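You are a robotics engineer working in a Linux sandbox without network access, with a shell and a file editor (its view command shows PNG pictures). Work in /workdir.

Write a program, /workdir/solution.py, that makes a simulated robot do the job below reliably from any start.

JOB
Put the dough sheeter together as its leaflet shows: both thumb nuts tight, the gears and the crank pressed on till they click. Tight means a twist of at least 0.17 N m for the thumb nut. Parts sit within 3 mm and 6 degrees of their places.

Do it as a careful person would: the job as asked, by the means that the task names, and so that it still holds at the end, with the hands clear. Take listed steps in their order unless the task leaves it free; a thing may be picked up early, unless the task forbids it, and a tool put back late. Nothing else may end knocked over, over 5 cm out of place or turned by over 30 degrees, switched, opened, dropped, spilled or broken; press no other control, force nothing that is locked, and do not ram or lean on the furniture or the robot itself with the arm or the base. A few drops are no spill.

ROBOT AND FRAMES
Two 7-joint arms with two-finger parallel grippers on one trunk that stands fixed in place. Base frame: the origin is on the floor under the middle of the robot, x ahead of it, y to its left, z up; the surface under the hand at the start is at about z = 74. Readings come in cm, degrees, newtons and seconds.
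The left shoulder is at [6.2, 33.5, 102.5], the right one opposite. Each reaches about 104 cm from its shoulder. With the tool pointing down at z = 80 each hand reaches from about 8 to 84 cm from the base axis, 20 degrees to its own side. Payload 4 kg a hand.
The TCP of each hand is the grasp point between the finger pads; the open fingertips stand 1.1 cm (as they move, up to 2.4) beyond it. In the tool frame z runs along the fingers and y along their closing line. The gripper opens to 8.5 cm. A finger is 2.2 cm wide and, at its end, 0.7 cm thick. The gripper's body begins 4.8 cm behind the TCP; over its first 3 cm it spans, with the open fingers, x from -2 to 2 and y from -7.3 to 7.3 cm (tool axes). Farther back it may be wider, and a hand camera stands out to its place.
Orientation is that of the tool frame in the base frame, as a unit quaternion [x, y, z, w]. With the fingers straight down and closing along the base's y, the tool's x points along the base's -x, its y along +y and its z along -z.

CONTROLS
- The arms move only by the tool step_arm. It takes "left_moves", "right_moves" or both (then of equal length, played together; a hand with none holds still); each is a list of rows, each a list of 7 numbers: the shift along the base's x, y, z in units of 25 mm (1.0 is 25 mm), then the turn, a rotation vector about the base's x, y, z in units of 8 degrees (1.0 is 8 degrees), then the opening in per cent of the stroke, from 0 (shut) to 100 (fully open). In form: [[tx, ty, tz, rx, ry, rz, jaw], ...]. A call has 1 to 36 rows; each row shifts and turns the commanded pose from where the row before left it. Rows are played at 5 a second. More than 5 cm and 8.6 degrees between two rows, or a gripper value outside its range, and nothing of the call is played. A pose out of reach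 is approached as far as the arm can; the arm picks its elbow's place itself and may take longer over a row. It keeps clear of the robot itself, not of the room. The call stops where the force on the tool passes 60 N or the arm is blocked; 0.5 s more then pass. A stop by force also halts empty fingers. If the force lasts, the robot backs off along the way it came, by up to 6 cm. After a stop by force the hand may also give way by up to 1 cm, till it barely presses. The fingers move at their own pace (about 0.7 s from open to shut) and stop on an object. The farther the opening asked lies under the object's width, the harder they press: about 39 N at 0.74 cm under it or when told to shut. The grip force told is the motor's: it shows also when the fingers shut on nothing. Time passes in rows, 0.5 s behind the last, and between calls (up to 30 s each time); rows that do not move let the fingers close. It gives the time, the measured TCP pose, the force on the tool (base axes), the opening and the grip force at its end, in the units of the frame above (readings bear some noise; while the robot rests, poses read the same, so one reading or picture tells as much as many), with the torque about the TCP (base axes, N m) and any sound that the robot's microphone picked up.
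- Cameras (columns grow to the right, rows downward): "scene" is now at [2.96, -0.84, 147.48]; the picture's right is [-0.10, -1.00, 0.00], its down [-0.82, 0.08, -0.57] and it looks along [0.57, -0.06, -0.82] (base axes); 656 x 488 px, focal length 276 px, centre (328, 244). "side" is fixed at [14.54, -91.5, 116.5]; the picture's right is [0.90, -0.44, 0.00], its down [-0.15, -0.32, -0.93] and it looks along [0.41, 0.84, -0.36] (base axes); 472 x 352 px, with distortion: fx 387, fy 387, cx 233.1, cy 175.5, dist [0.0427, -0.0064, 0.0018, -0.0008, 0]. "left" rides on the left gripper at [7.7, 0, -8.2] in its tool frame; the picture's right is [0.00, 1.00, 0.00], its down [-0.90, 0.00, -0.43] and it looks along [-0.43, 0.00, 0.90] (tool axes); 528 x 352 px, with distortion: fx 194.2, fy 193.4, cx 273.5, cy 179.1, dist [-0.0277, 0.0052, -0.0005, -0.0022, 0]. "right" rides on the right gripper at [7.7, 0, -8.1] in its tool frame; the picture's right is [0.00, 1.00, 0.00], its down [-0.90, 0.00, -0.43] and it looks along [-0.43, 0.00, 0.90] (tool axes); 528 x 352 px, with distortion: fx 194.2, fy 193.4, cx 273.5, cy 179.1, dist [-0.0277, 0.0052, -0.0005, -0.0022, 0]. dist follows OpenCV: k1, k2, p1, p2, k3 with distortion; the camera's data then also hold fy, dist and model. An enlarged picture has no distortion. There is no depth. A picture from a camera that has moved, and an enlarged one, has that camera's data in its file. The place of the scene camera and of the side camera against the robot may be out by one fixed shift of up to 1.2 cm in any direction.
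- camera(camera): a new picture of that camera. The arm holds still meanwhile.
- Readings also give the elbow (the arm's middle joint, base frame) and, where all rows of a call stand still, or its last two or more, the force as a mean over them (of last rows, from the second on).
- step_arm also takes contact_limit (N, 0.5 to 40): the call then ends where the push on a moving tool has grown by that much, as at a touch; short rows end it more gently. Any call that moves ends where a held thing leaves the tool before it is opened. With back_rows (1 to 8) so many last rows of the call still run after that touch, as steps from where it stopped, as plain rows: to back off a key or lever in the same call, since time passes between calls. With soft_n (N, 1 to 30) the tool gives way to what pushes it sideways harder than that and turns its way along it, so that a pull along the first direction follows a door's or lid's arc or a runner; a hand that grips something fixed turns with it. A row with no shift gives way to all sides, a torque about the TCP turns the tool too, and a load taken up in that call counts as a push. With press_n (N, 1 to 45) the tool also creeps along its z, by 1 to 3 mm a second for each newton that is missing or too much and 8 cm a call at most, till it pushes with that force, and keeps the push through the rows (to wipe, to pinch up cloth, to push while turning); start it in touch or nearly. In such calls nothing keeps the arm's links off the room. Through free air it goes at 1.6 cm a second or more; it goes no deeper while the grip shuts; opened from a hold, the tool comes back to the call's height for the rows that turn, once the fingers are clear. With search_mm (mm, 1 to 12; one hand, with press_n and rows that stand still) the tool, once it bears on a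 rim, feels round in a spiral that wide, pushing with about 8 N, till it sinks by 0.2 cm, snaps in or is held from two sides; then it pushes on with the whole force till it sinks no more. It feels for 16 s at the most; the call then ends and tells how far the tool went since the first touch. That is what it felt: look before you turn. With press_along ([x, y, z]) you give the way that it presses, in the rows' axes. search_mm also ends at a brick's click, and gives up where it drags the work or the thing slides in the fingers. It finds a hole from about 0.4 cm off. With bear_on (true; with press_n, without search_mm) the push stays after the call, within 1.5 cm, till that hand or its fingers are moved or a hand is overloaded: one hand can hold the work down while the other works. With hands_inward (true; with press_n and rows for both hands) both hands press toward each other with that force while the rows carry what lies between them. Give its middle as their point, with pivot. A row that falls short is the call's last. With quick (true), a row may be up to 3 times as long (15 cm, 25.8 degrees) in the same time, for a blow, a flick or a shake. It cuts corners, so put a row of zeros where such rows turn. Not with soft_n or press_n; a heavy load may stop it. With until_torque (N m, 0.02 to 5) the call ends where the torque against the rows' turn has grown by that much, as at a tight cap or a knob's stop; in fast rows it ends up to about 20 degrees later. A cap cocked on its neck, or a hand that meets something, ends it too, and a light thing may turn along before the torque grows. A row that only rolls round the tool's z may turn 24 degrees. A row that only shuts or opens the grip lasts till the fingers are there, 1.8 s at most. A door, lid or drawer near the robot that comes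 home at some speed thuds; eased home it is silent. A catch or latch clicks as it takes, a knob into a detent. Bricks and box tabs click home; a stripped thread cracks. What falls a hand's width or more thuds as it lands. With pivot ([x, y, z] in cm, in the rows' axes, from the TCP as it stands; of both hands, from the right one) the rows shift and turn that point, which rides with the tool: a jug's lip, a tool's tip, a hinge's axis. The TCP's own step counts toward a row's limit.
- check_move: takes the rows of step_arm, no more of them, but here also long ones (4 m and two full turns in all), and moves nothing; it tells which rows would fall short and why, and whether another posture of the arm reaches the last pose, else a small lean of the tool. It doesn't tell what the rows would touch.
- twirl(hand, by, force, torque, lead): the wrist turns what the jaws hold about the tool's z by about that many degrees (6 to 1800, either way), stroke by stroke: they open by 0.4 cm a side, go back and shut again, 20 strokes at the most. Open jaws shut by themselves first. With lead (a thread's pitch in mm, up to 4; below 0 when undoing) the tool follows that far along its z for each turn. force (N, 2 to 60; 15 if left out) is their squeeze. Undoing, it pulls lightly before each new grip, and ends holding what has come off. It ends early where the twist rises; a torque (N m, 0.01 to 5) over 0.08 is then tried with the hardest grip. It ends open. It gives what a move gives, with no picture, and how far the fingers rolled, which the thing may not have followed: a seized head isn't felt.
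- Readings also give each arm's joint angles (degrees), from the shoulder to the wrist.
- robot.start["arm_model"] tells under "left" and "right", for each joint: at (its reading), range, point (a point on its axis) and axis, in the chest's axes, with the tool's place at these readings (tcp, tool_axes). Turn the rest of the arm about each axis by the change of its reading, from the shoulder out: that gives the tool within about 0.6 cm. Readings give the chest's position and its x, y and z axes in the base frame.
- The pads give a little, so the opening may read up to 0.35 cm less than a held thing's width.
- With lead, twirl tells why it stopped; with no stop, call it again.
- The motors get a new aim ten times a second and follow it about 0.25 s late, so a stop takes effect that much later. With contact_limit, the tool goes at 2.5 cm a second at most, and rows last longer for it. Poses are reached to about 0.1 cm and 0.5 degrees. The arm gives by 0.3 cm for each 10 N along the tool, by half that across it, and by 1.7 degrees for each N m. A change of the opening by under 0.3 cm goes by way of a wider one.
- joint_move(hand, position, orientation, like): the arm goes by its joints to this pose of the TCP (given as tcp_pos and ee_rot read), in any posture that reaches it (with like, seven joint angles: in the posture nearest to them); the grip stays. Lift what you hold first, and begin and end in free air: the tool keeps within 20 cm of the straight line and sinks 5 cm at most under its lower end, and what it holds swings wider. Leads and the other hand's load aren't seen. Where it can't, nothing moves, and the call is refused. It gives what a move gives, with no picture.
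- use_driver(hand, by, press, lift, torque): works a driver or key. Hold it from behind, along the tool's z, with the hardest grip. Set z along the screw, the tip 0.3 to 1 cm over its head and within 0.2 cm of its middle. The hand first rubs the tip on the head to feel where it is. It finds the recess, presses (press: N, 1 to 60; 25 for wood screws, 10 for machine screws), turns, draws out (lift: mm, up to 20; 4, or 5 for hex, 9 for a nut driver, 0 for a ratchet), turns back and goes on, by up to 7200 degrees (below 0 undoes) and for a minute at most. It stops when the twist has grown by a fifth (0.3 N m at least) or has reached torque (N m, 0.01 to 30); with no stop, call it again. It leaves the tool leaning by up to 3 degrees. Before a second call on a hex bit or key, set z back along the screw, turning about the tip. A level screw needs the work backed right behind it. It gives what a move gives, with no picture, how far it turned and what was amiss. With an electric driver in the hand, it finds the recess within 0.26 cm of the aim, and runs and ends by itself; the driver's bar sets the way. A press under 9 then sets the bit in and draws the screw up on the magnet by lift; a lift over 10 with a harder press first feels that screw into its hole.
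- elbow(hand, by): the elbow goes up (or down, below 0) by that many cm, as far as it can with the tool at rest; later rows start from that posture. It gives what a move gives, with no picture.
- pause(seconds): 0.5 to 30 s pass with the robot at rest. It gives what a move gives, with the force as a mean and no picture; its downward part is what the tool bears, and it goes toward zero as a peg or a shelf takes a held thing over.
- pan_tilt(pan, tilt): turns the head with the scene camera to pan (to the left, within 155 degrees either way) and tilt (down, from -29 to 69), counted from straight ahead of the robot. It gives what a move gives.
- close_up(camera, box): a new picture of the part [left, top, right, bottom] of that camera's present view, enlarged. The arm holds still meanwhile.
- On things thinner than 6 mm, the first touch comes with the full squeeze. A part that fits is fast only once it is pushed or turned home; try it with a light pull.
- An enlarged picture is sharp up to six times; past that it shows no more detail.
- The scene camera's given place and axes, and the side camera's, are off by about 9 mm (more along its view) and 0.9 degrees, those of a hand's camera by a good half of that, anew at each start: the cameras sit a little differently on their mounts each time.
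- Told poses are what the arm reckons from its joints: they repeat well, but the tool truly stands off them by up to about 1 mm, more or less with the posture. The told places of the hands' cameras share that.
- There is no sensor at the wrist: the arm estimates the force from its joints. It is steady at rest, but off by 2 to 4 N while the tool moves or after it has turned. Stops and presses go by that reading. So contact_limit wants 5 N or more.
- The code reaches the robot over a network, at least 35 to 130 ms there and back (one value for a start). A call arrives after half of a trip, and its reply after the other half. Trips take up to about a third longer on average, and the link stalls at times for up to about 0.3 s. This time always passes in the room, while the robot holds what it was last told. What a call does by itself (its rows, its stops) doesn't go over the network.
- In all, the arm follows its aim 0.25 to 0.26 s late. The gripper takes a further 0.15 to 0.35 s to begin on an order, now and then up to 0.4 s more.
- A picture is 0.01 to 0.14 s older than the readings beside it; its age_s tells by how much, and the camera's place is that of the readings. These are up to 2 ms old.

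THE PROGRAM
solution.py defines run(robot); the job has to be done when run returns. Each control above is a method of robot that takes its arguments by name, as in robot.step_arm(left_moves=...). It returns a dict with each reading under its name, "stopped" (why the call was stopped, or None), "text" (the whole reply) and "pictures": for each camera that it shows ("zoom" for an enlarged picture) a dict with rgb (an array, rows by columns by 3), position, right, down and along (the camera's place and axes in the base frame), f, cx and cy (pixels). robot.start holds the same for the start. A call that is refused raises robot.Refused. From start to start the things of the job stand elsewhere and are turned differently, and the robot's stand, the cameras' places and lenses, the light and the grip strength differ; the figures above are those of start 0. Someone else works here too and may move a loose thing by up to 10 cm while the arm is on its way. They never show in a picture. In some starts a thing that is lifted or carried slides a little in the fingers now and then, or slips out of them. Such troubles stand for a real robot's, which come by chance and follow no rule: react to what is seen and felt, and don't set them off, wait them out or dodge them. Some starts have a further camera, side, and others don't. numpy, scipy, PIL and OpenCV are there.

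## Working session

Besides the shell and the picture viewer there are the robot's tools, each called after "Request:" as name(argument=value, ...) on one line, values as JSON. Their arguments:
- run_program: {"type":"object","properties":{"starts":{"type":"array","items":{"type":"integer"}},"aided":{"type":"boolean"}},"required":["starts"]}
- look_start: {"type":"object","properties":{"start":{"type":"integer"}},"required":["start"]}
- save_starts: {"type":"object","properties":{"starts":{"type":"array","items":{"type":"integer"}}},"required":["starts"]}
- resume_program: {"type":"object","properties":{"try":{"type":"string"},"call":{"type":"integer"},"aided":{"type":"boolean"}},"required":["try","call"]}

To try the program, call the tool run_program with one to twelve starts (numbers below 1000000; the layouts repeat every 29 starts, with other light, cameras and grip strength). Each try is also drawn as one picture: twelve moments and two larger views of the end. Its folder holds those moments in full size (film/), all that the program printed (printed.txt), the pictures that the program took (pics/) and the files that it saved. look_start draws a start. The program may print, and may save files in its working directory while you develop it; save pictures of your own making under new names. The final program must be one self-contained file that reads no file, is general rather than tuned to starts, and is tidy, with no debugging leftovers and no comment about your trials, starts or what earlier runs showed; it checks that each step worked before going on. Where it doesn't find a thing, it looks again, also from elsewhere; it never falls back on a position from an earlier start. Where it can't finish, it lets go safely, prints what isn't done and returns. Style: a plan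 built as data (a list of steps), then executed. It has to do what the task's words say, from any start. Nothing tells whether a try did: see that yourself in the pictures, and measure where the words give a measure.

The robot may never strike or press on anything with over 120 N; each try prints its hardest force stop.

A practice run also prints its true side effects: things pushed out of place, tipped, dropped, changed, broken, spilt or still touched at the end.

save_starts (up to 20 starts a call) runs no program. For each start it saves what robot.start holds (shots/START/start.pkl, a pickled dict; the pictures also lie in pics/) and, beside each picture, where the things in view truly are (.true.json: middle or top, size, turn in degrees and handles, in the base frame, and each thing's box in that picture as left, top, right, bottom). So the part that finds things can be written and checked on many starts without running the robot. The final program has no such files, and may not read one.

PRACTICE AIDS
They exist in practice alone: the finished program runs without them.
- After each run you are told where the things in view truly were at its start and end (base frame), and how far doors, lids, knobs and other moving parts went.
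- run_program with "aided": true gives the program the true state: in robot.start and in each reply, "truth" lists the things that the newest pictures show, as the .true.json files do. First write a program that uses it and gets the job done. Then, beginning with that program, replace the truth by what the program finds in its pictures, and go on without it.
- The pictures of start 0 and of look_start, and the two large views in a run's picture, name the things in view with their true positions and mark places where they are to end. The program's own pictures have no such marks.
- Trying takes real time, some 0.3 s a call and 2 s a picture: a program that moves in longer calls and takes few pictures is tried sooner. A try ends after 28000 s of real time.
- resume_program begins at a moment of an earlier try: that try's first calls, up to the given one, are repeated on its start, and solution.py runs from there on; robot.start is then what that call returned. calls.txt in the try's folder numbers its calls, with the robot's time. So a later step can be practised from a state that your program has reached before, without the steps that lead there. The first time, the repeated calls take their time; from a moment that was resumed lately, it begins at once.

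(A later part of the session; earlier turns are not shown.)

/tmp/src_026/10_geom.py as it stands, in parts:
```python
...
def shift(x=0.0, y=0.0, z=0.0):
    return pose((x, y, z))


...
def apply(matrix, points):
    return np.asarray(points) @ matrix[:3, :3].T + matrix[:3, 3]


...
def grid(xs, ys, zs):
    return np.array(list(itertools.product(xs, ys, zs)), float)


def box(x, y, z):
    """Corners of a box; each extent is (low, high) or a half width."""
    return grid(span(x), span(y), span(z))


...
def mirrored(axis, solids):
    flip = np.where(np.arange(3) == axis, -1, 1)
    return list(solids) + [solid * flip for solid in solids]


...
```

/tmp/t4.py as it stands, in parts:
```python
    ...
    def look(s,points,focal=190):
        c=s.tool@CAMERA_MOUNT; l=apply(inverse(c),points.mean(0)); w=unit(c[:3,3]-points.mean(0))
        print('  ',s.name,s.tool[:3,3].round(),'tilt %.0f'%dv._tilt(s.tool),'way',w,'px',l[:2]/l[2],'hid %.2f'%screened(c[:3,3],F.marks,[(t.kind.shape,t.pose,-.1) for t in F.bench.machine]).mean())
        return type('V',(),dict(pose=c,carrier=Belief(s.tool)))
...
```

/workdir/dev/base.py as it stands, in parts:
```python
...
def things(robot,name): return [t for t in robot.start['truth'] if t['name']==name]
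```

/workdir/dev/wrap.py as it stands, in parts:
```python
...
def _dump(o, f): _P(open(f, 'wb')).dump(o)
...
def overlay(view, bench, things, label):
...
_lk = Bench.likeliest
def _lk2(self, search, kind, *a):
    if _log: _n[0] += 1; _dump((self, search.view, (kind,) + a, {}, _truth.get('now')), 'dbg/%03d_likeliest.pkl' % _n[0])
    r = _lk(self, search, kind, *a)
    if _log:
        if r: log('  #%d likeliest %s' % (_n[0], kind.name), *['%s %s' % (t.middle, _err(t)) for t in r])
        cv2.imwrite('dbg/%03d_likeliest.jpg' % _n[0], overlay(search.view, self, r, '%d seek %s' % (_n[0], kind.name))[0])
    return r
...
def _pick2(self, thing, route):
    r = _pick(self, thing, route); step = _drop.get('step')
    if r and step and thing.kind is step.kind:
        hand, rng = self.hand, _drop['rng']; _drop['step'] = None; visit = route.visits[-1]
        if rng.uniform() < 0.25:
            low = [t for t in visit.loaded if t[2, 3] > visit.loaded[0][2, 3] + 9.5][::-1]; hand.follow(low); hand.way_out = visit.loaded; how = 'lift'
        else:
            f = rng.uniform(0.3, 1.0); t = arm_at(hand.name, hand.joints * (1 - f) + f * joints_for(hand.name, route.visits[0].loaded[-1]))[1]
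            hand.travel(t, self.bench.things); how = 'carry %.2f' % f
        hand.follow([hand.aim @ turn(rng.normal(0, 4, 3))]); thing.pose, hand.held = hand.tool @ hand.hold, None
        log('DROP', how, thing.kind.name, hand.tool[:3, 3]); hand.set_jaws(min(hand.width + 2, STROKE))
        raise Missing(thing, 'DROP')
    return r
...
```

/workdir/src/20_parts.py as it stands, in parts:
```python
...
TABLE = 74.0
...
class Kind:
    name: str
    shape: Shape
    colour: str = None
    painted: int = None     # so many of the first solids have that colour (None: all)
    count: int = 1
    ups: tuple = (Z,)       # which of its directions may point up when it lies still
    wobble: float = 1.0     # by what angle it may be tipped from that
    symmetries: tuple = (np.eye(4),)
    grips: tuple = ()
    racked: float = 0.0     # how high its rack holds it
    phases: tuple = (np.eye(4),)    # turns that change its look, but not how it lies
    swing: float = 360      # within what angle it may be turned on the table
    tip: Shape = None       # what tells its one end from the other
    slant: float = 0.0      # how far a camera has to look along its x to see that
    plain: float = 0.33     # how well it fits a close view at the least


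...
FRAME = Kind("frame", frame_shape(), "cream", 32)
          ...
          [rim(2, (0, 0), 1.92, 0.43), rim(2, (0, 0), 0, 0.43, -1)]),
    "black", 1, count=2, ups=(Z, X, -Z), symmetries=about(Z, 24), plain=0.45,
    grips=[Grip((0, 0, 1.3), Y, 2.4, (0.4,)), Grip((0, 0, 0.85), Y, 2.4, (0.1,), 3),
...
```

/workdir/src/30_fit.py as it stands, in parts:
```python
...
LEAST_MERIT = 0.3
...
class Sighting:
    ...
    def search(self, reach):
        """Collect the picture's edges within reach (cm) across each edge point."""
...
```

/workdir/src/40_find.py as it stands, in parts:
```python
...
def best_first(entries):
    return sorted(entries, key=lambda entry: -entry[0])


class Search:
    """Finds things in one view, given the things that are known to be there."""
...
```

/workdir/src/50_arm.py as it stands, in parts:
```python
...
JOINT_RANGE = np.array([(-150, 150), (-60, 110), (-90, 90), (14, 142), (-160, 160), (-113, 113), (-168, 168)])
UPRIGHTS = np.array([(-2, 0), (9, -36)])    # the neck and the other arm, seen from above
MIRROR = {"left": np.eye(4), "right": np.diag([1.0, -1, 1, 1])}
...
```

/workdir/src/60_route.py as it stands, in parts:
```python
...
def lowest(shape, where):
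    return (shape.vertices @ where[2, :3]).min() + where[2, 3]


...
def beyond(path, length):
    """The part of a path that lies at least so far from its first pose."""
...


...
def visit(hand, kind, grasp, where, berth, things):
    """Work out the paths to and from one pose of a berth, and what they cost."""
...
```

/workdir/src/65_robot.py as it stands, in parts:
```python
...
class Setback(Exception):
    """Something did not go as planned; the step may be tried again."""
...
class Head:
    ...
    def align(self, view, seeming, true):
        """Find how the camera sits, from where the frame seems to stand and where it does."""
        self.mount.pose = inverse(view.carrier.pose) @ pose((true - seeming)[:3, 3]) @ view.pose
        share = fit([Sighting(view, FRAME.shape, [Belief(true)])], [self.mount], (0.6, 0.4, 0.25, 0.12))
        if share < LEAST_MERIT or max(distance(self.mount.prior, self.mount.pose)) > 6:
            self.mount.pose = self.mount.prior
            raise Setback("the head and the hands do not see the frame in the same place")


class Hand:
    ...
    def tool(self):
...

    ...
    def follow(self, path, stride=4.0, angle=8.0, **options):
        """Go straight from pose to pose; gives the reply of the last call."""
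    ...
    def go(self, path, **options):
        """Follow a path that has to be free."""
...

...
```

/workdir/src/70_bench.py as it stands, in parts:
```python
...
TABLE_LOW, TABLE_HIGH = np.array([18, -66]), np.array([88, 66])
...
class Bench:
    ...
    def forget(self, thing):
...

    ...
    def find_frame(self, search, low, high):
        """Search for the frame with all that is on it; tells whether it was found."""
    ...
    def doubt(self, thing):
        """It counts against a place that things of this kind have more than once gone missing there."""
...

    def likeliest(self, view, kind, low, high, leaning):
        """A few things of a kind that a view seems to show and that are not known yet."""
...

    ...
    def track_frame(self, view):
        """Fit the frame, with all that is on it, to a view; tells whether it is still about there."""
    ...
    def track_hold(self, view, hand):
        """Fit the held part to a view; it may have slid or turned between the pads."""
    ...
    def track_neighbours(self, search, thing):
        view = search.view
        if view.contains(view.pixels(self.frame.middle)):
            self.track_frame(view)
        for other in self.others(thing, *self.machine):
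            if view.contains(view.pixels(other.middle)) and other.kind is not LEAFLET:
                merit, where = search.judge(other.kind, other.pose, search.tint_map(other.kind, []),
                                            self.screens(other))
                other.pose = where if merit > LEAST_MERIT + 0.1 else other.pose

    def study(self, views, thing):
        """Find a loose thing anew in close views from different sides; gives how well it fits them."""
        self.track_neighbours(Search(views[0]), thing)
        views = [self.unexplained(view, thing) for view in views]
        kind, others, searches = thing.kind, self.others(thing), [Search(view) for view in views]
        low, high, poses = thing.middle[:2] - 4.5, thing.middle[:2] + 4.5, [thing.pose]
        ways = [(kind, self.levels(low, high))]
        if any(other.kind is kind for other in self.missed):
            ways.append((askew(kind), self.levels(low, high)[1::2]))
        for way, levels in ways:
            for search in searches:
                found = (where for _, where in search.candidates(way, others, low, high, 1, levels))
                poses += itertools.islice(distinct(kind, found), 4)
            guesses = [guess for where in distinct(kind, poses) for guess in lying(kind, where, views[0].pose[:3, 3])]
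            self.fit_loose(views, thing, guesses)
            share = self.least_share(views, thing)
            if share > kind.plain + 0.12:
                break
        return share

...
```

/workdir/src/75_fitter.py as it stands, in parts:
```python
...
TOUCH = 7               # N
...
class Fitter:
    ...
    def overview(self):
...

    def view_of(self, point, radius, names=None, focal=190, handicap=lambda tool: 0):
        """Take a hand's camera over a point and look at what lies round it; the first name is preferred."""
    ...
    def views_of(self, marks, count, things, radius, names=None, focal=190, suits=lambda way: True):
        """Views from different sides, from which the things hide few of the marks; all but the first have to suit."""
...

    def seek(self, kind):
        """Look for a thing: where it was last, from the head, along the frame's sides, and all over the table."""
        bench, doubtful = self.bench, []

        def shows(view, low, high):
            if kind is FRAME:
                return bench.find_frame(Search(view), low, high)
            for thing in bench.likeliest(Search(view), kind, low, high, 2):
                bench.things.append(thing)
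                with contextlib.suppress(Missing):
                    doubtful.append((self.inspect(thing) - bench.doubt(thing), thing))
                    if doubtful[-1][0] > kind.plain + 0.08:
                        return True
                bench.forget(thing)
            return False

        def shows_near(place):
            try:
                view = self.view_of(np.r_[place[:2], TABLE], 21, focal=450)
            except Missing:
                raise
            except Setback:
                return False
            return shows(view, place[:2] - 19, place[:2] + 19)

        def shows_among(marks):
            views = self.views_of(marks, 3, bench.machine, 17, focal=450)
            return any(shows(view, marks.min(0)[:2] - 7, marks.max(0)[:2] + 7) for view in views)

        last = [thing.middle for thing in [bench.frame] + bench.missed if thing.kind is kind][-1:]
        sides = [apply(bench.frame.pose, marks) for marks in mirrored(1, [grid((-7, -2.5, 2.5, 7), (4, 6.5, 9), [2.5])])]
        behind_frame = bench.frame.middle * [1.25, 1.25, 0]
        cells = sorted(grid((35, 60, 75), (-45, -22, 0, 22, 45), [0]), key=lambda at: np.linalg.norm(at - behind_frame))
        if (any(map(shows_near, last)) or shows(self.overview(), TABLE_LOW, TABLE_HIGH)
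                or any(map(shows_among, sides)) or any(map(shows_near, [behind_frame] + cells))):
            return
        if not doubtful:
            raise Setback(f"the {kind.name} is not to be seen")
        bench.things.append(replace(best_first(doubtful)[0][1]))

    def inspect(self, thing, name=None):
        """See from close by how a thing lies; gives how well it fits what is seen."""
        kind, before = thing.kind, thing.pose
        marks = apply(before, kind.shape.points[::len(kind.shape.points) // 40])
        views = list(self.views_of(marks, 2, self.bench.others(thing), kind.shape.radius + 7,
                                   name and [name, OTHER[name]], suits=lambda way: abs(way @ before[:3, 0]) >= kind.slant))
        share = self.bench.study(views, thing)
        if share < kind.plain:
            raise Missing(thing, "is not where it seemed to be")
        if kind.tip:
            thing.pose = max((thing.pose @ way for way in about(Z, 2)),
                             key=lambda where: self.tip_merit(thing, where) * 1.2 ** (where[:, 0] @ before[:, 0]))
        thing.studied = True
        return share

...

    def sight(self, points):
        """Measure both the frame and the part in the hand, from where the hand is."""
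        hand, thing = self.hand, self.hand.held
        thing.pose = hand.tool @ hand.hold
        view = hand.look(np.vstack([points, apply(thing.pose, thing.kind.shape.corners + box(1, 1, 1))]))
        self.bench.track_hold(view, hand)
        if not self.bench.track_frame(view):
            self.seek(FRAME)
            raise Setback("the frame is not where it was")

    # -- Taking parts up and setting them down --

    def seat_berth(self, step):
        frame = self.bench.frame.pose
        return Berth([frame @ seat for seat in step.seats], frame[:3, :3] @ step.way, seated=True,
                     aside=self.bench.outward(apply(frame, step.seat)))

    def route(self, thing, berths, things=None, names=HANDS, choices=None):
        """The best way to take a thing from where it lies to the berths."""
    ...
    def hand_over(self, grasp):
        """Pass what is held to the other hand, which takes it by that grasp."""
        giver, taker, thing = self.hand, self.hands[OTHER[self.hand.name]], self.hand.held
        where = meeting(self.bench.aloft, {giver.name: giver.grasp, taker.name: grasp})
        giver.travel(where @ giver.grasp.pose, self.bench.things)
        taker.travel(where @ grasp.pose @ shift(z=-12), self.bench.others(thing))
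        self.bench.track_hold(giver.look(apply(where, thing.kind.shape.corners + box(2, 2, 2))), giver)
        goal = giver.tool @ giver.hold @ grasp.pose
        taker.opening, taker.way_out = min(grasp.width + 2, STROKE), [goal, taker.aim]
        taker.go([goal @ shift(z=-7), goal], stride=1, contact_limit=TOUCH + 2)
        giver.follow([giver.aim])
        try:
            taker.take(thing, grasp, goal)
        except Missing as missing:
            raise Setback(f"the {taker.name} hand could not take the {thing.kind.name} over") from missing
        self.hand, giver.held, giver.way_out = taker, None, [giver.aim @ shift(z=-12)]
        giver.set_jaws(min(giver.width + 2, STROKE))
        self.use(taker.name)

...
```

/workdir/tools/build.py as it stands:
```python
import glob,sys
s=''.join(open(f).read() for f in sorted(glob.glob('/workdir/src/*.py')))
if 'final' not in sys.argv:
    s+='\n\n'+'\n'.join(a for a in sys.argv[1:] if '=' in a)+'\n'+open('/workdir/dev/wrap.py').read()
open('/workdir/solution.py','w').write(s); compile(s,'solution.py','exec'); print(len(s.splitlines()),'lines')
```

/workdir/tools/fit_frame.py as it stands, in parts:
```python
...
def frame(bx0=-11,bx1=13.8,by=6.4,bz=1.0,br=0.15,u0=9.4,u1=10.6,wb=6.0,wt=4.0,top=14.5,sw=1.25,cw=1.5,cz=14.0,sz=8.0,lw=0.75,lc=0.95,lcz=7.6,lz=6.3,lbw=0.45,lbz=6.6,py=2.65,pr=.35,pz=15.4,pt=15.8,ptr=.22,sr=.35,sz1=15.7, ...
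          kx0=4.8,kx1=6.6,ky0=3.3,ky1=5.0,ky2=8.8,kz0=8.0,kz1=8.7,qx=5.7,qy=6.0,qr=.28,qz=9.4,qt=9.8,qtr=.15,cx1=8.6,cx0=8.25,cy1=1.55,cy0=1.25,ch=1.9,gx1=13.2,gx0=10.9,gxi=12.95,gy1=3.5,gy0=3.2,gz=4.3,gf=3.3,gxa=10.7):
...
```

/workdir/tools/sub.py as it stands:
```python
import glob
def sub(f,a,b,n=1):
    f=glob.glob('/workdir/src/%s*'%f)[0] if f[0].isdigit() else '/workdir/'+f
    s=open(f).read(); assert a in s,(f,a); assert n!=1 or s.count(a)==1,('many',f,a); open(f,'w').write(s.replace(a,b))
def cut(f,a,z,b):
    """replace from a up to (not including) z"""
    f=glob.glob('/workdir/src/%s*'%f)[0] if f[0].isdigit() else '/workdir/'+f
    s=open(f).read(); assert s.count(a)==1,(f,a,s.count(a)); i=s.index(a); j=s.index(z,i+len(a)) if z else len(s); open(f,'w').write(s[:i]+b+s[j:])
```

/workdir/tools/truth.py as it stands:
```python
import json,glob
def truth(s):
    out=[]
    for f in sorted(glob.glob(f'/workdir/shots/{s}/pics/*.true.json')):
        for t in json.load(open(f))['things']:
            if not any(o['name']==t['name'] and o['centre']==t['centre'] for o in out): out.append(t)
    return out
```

```bash
cd /workdir && cat src/30_fit.py && cat tools/dv.py tools/tpair.py
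```

```text
# ---------------------------------------------------------------------------
# Fitting shapes to pictures
# ---------------------------------------------------------------------------

LEAST_MERIT = 0.3


class Belief:
    """A pose, and how far it may be off (three shifts and three turns, own axes)."""

    def __init__(self, matrix, spread=(0,) * 6):
        self.pose = self.prior = matrix
        self.spread = np.array(spread, float)


class View:
    """A picture without distortion, taken by a camera that sits at mount on a carrier."""

    def __init__(self, picture, carrier, mount):
        self.rgb = picture["rgb"]
        self.smooth = cv2.GaussianBlur(np.sqrt(self.rgb.astype(np.float32) + 8) * 24, (0, 0), 0.8)
        self.focal = picture["f"]
        self.centre = np.array([picture["cx"], picture["cy"]]) - 0.5
        self.size = np.array(self.rgb.shape[1::-1])
        self.carrier, self.mount = carrier, mount
        self.screens = []
        self.credit = np.ones(self.rgb.shape[:2], np.float32)       # how much an edge counts at each pixel

    @property
    def pose(self):
        return self.carrier.pose @ self.mount.pose

    @property
    def projection(self):
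        lens = np.diag([self.focal, self.focal, 1.0])
        lens[:2, 2] = self.centre
        return lens @ inverse(self.pose)[:3]

    def edge_pixels(self):
        slopes = (cv2.Sobel(self.smooth, -1, *way).astype(np.int16) for way in ((1, 0), (0, 1)))
        return np.argwhere(cv2.Canny(*slopes, 40, 70, L2gradient=True))[:, ::-1]

    def rays(self, pixels):
        return np.insert((pixels - self.centre) / self.focal, 2, 1, axis=-1) @ self.pose[:3, :3].T

    def project(self, local):
        return local[..., :2] / np.maximum(local[..., 2:], 0.5) * self.focal + self.centre

    def pixels(self, points):
        return self.project(apply(inverse(self.pose), points))

    def contains(self, pixels, border=3):
        return ((pixels > border) & (pixels < self.size - 1 - border)).all(-1)


def sample(image, pixels):
    """The image's values at an array of pixel places."""
    grid = pixels.reshape(len(pixels), -1, 2).astype(np.float32)
    values = cv2.remap(image, grid, None, cv2.INTER_LINEAR, borderMode=cv2.BORDER_REPLICATE)
    return values.reshape(*pixels.shape[:-1], -1)


def screened(eye, points, screens):
    """Which points are hidden from the eye by any of the (shape, pose, margin) screens."""
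    hidden = np.zeros(len(points), bool)
    for shape, where, margin in screens:
        back = inverse(where)
        hidden |= shape.hides(apply(back, eye), apply(back, points), margin)
    return hidden


class Sighting:
    """One shape in one view. Its pose is the product of the beliefs in chain."""

    def __init__(self, view, shape, chain, screens=()):
        self.view, self.shape, self.chain = view, shape, chain
        self.screens = list(screens) + view.screens

    def placed(self):
        matrix = np.eye(4)
        for belief in self.chain:
            matrix = matrix @ belief.pose
        return matrix

    def to_camera(self):
        return inverse(self.view.pose) @ self.placed()

    def outline(self):
        """Choose the edge points that show, and find their pixels and directions."""
        view, matrix = self.view, self.to_camera()
        facing = self.shape.edges_seen(inverse(matrix)[:3, 3])
        which = facing[view.contains(view.project(apply(matrix, self.shape.points[facing])))]
        world = apply(self.placed(), self.shape.points[which])
        which = which[~screened(view.pose[:3, 3], world, self.screens)]
        self.points, self.shown = self.shape.points[which], len(which) / max(len(facing), 1)
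        local = apply(matrix, self.points)
        self.pixels = view.project(local)
        self.along = view.project(apply(matrix, self.points + self.shape.pieces[which])) - self.pixels
        self.scale = view.focal / np.maximum(local[:, 2], 0.5)
        self.lengths = np.linalg.norm(self.along, axis=1) / self.scale
        self.normals = unit(self.along)[:, ::-1] * [1, -1]

    def search(self, reach):
        """Collect the picture's edges within reach (cm) across each edge point."""
        self.outline()
        if not len(self.points):
            self.offsets = self.strengths = np.zeros((0, 1))
            return
        half = int(np.clip(reach * np.median(self.scale), 2, 60)) + 3
        steps = np.arange(-half, half + 1)
        line = self.pixels[:, None] + steps[:, None] * self.normals[:, None]
        aside = (self.normals[:, ::-1] * [1.5, -1.5])[:, None]
        strips = [sample(self.view.smooth, line + k * aside) for k in (-1, 0, 1)]
        mean = sum(strips) / 3
        across = np.linalg.norm(mean[:, 2:] - mean[:, :-2], axis=2) / 2
        along = np.linalg.norm(strips[2] - strips[0], axis=2)[:, 2:-2] / 3
        before, here, after = across[:, :-2], across[:, 1:-1], across[:, 2:]
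        nearby = cv2.dilate(here, np.ones((1, 9), np.uint8))
        peak = (here > before) & (here >= after) & (here > 1.6 * along) & (here > 0.4 * nearby)
        peak &= self.view.contains(line[:, 2:-2])
        strengths = peak * here ** 2 / (here ** 2 + 6.0 ** 2) * (0.6 + 0.4 * here / (here + 25))
        offsets = steps[2:-2] + peak * (after - before) / np.maximum(4 * here - 2 * (before + after), 1e-6)
        best = np.argsort(-strengths, axis=1)[:, :4]
        self.offsets = np.take_along_axis(offsets, best, 1)
        credit = sample(self.view.credit, self.pixels[:, None] + self.offsets[..., None] * self.normals[:, None])
        self.strengths = np.take_along_axis(strengths, best, 1) * credit[..., 0]

    def moved(self):
        """How far each edge point has moved across its edge since the search, in pixels."""
        pixels = self.view.project(apply(self.to_camera(), self.points))
        return ((pixels - self.pixels) * self.normals).sum(1)

    def matches(self, blur):
        """Each point's miss (pixels) and how well it is matched, for a tolerance of blur (cm)."""
        misses = self.offsets - self.moved()[:, None]
        width = np.maximum(blur * self.scale, 0.9)[:, None]
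        merit = self.strengths / (1 + (misses / width) ** 2 / 2) ** 2
        best = merit.argmax(1)[:, None]
        return np.take_along_axis(misses, best, 1)[:, 0], merit.max(1)

    def share(self):
        """How well the edges are matched; those that run alike count less, lest they outvote the rest."""
        bins = np.round(heading(self.normals.T) / 15).astype(int) % 12
        sums = np.bincount(bins, self.lengths, 12)
        weights = self.lengths / (1 + sums + 0.6 * (np.roll(sums, 1) + np.roll(sums, -1)))[bins] ** 0.75
        return self.matches(0.05)[1] @ weights / max(weights.sum(), 2) / self.shape.contrast

    def unexplained(self):
        """The length of the picture's edges that run over the shape where it has none."""
        if not len(self.points):
            return 0
        view, eye, pixels = self.view, self.view.pose[:3, 3], self.view.edge_pixels
        corners = view.pixels(apply(self.placed(), self.shape.corners))
        pixels = pixels[((pixels > corners.min(0)) & (pixels < corners.max(0))).all(1)]
        pixels = pixels[screened(eye, eye + 200 * view.rays(pixels), [(self.shape, self.placed(), -0.05)])]
        apart, neighbour = KDTree(self.pixels).query(pixels)
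        scale = self.scale[neighbour]
        hidden = screened(eye, eye + view.rays(pixels) * view.focal / scale[:, None],
                          [(shape, where, 0.15) for shape, where, _ in self.screens])
        return (1 / scale)[(apart > 2 + 0.16 * scale) & ~hidden].sum()


def fit(sightings, beliefs, reaches=(0.6, 0.25, 0.12)):
    """Move the beliefs till the shapes' edges lie on the pictures' edges; gives how well they do."""
    freedoms = [(b, k) for b in beliefs for k in np.flatnonzero(b.spread)]
    spreads = np.array([b.spread[k] for b, k in freedoms])
    for reach in reaches:
        for sighting in sightings:
            sighting.search(reach)
        slopes = [np.zeros((len(s.points), len(freedoms))) for s in sightings]
        for column, (belief, k) in enumerate(freedoms):
            kept, belief.pose = belief.pose, belief.pose @ nudge(np.eye(6)[k] * 0.01)
            for s, slope in zip(sightings, slopes):
                if belief in (s.view.carrier, s.view.mount, *s.chain):
                    slope[:, column] = s.moved() / 0.01
            belief.pose = kept
        for blur in np.geomspace(0.7, 0.25, 5 if freedoms else 0) * reach:
            strayed = np.concatenate([difference(b.prior, b.pose)[b.spread > 0] for b in beliefs])
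            matrix, pull = np.diag(spreads ** -2), -strayed / spreads ** 2
            for s, slope in zip(sightings, slopes):
                misses, merit = s.matches(blur)
                weights = merit * s.lengths / (0.5 ** 2 + ((0.02 + 0.3 * blur) * s.scale) ** 2)
                matrix += slope.T @ (slope * weights[:, None])
                pull += slope.T @ (weights * misses)
            steps = iter(np.linalg.solve(matrix, pull))
            for belief in beliefs:
                belief.pose = belief.pose @ nudge([next(steps) if s else 0 for s in belief.spread])
    lengths = np.array([s.lengths.sum() for s in sightings])
    return lengths @ [s.share() for s in sightings] / max(lengths.sum(), 1)
"""offline access to the dev build: from dv import *; b,v,a,k,tr=case('020_9',54)"""
import os; os.environ['OMP_NUM_THREADS']=os.environ['OPENBLAS_NUM_THREADS']='1'
import glob,sys,pickle,time
sys.path.insert(0,'/workdir/tools')
for _f in sorted(glob.glob('/workdir/src/*.py'))+['/workdir/dev/wrap.py']: exec(compile(open(_f).read(),_f,'exec'))
from ortho import pack
cv2.setNumThreads(1)
print=_print
load=_load; err=_err; truth_now=_truth; where_is=_where; KIND=_K
def rundir(r): return sorted(glob.glob('/workdir/runs/'+r.replace('_','_start')))[-1]
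def case(r,n):
    c=_load(glob.glob(rundir(r)+'/dbg/%03d_*.pkl'%n)[0]); _truth['now']=c[-1] or []; return c
def state(r,n): return _load(rundir(r)+'/dbg/state%d.pkl'%n)
"""two-view study on old recordings: each study view with the view of the following pick"""
import sys; sys.path.insert(0,'/workdir/tools')
import dv
from dv import *
import re
def one(p):
    f,g=p; b,v,a,k,tr=load(f); t=a[0]; t0=time.time()
    if g:
        _,v2,a2,_,tr2=load(g); v=[v,v2]
        if a2[0].kind is not t.kind or np.linalg.norm(a2[0].middle-t.middle)>6: return
    dv._truth['now']=tr or []; r=b.study(v,t); e=err(t)
    m=re.match(r'ERR \[(.*)\] tilt (\d+)',e)
    if not m: return r<0.45,f[14:].replace('start','').replace('/dbg','')[:-10],t.kind.name,round(r,2),'no truth'
    d=np.linalg.norm(np.array(m[1].split(),float)); tilt=np.degrees(np.arccos(np.clip(t.pose[2,2],-1,1)))
    bad=d>0.35 or r<t.kind.plain+0.05 or (abs(tilt-int(m[2]))>8 and t.kind not in (STEEL_ROLLER,BLUE_ROLLER,BRASS_GEAR,BLACK_GEAR,CRANK))
    return bad,f[14:].replace('start','').replace('/dbg','')[:-10],t.kind.name,round(r,2),e,'mine %.0f'%tilt,'%.0fs'%(time.time()-t0)
if __name__=='__main__':
    import multiprocessing as mp
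    ps=[]
    for r in sys.argv[1:]:
        fs=[f for f in sorted(glob.glob(rundir(r)+'/dbg/*_s*.pkl')) if f.endswith(('study.pkl','settle.pkl'))]
        if r>='026': ps+=[(f,None) for f in fs if 'study' in f]
        else: ps+=[(f,g) for f,e,g in zip(fs,fs[1:],fs[2:]) if 'study' in f and 'settle' in e]
    with mp.Pool(2) as p: R=[r for r in p.map(one,ps,1) if r]
    for r in R:
        if r[0]: print(*r[1:])
    for k in sorted({r[2] for r in R}): print(k,sorted(int(100*r[3]) for r in R if r[2]==k and not r[0])[:6],end='; ')
    print(len(R),'cases')
```

```bash
cd /workdir && cat > /tmp/e15.py <<'EOF'
import sys; sys.path.insert(0,'/workdir/tools')
from sub import *
cut('75','    def seek(self, kind):','    def inspect(','''    def seek(self, kind):
        """Look for a thing: where it was last, from the head, along the frame's sides, and all over the table."""
        bench, seen, doubtful = self.bench, [], []

        def shows(view, low, high, leaning=False):
            if kind is FRAME:
                return bench.find_frame(Search(view), low, high)
            for thing in bench.likeliest(view, kind, np.maximum(low, TABLE_LOW), np.minimum(high, TABLE_HIGH), leaning):
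                bench.things.append(thing)
                with contextlib.suppress(Missing):
                    doubtful.append((self.inspect(thing) - bench.doubt(thing), thing))
                    if doubtful[-1][0] > kind.plain + 0.08:
                        return True
                bench.forget(thing)
            return False

        def shows_near(place):
            place = np.clip(place[:2], TABLE_LOW, TABLE_HIGH)
            try:
                seen.append((self.view_of(np.r_[place, TABLE], 21, focal=450), place - 19, place + 19))
            except Missing:
                raise
            except Setback:
                return False
            return shows(*seen[-1])

        def shows_among(marks):
            views = self.views_of(marks, 3, bench.machine, 17, focal=450)
            return any(shows(view, marks.min(0)[:2] - 7, marks.max(0)[:2] + 7) for view in views)

        last = [thing.middle for thing in [bench.frame] + bench.missed if thing.kind is kind][-1:]
        sides = [apply(bench.frame.pose, marks) for marks in mirrored(1, [grid((-7, -2.5, 2.5, 7), (4, 6.5, 9), [2.5])])]
        behind_frame = bench.frame.middle * [1.25, 1.25, 0]
        cells = sorted(grid((35, 60, 75), (-45, -22, 0, 22, 45), [0]), key=lambda at: np.linalg.norm(at - behind_frame))
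        if (any(map(shows_near, last)) or shows(self.overview(), TABLE_LOW, TABLE_HIGH)
                or shows_near(bench.frame.middle) or any(map(shows_among, sides))
                or any(shows(*entry, leaning=True) for entry in seen) or any(map(shows_near, [behind_frame] + cells))):
            return
        if not doubtful:
            raise Setback(f"the {kind.name} is not to be seen")
        bench.things.append(replace(best_first(doubtful)[0][1]))

''')
cut('75','    def sight(self, points):','    # -- Taking parts up','''    def sight_hold(self, *points):
        """Measure how the part sits in the hand; gives the view, which takes in these points too."""
        hand, thing = self.hand, self.hand.held
        view = hand.look(np.vstack([*points, apply(hand.tool @ hand.hold, thing.kind.shape.corners + box(1, 1, 1))]))
        self.bench.track_hold(view, hand)
        return view

    def sight(self, points):
        """Measure both the frame and the part in the hand, from where the hand is."""
        if not self.bench.track_frame(self.sight_hold(points)):
            self.seek(FRAME)
            raise Setback("the frame is not where it was")

''')
sub('75','''        self.bench.track_hold(giver.look(apply(where, thing.kind.shape.corners + box(2, 2, 2))), giver)
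''','''        self.sight_hold()
''')
sub('75','''            hand.way_out = visit.loaded
            hand.go(beyond(visit.loaded, 5)[::-1])
            hand.follow([visit.loaded[0], shift(z=-1.2) @ visit.loaded[0]], 0.4, contact_limit=TOUCH)
            if hand.tool[2, 3] > visit.loaded[0][2, 3] + 1.7:
''','''            self.sight_hold()
            sag = np.clip(TABLE - lowest(thing.kind.shape, visit.loaded[0] @ hand.hold), 0, 8)
            hand.way_out = visit.loaded
            hand.go(beyond(visit.loaded, 5 + sag)[::-1])
            hand.follow([visit.loaded[0], shift(z=-1.2) @ visit.loaded[0]], 0.4, contact_limit=TOUCH)
            if hand.tool[2, 3] > visit.loaded[0][2, 3] + 1.7 + sag:
''')
sub('50','UPRIGHTS = np.array([(-2, 0), (9, -36)])    # the neck and the other arm, seen from above','UPRIGHTS = np.array([(6, 33), (-2, 0), (9, -36)])   # its shoulder, the neck and the other arm, seen from above')
sub('dev/wrap.py','def _lk2(self, search, kind, *a):\n    if _log: _n[0] += 1; _dump((self, search.view,','def _lk2(self, view, kind, *a):\n    if _log: _n[0] += 1; _dump((self, view,')
sub('dev/wrap.py','r = _lk(self, search, kind, *a)','r = _lk(self, view, kind, *a)')
sub('dev/wrap.py',"overlay(search.view, self, r, '%d seek","overlay(view, self, r, '%d seek")
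EOF
python3 /tmp/e15.py && time python3 tools/tpair.py 026_31 027_34 027_43 2>&1 | tail -30
```

```text
027_43/368 thumb nut 0.0 ERR [-35.51 -47.27 -12.78] tilt 0 mine 90 6s
027_43/369 thumb nut 0.01 ERR [-31.39 -39.42 -14.35] tilt 0 mine 90 2s
027_43/371 thumb nut 0.01 ERR [-35.78 -30.14 -12.8 ] tilt 0 mine 90 5s
027_43/372 thumb nut 0.02 ERR [-36.28 -29.15 -14.35] tilt 0 mine 90 6s
027_43/374 thumb nut 0.02 ERR [-34.89  28.29 -12.81] tilt 0 mine 90 5s
027_43/376 thumb nut 0.03 ERR [1.23 3.44 3.1 ] tilt 90 mine 90 8s
027_43/379 thumb nut 0.05 ERR [-5.83 -3.83  4.86] tilt 90 mine 90 7s
027_43/381 thumb nut 0.35 ERR [-0.57 -0.03  0.31] tilt 90 mine 86 7s
027_43/383 thumb nut 0.05 ERR [-10.81  16.64  -7.  ] tilt 0 mine 90 7s
027_43/385 thumb nut 0.04 ERR [-5.87 14.99 -6.96] tilt 0 mine 90 6s
027_43/387 thumb nut 0.02 ERR [-11.16  16.87   4.9 ] tilt 90 mine 90 6s
027_43/390 thumb nut 0.06 ERR [-11.22  -4.25   3.1 ] tilt 90 mine 90 7s
027_43/392 thumb nut 0.2 ERR [-5.01  1.39 -7.85] tilt 0 mine 93 6s
027_43/395 thumb nut 0.36 ERR [-0.   -0.03  0.09] tilt 90 mine 90 5s
027_43/397 thumb nut 0.26 ERR [-0.    0.01  0.08] tilt 90 mine 90 6s
027_43/400 thumb nut 0.07 ERR [7.23 1.83 2.99] tilt 90 mine 89 4s
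027_43/401 thumb nut 0.12 ERR [ 8.92 10.37  2.35] tilt 90 mine 84 4s
027_43/404 thumb nut 0.38 ERR [ 0.02 -0.02  0.11] tilt 90 mine 90 5s
027_43/410 thumb nut 0.03 ERR [-10.95  17.37  -6.96] tilt 0 mine 90 5s
027_43/413 thumb nut 0.02 ERR [-29.9  -10.53 -12.8 ] tilt 0 mine 90 5s
027_43/414 thumb nut 0.02 ERR [-30.77 -10.57 -14.35] tilt 0 mine 90 4s
027_43/417 thumb nut 0.02 ERR [ 11.22 -23.51   0.71] tilt 90 mine 90 4s
027_43/419 thumb nut 0.04 ERR [-39.35  39.16 -12.79] tilt 0 mine 90 4s
027_43/420 thumb nut 0.02 ERR [-36.88  25.79 -12.8 ] tilt 0 mine 90 5s
027_43/422 thumb nut 0.01 ERR [-32.65 -16.66 -12.79] tilt 0 mine 90 4s
027_43/423 thumb nut 0.03 ERR [-31.41 -16.35 -15.81] tilt 0 mine 90 4s
027_43/425 thumb nut 0.15 ERR [ -5.08 -62.67   0.89] tilt 90 mine 75 4s
027_43/427 thumb nut 0.06 ERR [ -4.4  -47.66   1.62] tilt 90 mine 90 6s
027_43/429 thumb nut 0.01 ERR [-31.73 -38.04 -12.8 ] tilt 0 mine 90 6s
bearing block [45, 51, 54, 55, 56, 60]; bearing cap [42, 47, 53, 56, 59, 59]; black gear [56, 57]; blue roller [39, 39, 43, 44, 47, 49]; brass gear [53, 56, 60, 63, 76, 77]; crank [48, 49, 50, 54, 55]; feed shelf [48, 54, 56, 57, 64, 65]; gear guard [51, 53, 53, 54, 61]; scraper [56, 65, 68]; steel roller [51, 52, 52, 56]; thumb nut [52, 59, 61, 63, 68, 73]; tie bar [53, 60, 67]; 200 cases
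real	7m6.873s
user	14m3.160s
sys	0m0.400s
```

```bash
cd /workdir && cat > /tmp/e16.py <<'EOF'
import sys; sys.path.insert(0,'/workdir/tools')
from sub import *
sub('20',"    plain: float = 0.33     # how well it fits a close view at the least\n","")
sub('20',", plain=0.45,",",")
sub('75',"kind.plain + 0.08","LEAST_MERIT + 0.1")
sub('75',"share < kind.plain","share < LEAST_MERIT")
sub('70',"kind.plain + 0.12","LEAST_MERIT + 0.15")
sub('tools/tpair.py',"t.kind.plain","0.33")
EOF
python3 /tmp/e16.py && grep -n "\.plain" src/*.py tools/*.py dev/wrap.py; time python3 tools/tplan.py 3 14 2>&1 | tail -12; python3 tools/build.py; cp -r src /tmp/src_028
```

```text
tools/tcase.py:10:    if not m: return (r>t.kind.plain,f,t.kind.name,r,'no truth')
tools/tcase.py:12:    bad=d>0.45 or r<t.kind.plain or (abs(tilt-int(m[2]))>12 and t.kind not in (STEEL_ROLLER,BLUE_ROLLER,BRASS_GEAR,BLACK_GEAR,CRANK))
 3 11s l1 l2 l2 l2 l1 l3 l4 l1 r5 l2 l0 . l1 . l4 r5 r4 r1 28s
14 12s l1 l5 l3 l3 l1 l3 l3 l0 l1 l0 l0 . l0 . l6 r5 r4 r1 33s
2664 lines
real	0m34.034s
user	1m0.894s
sys	0m0.314s
```

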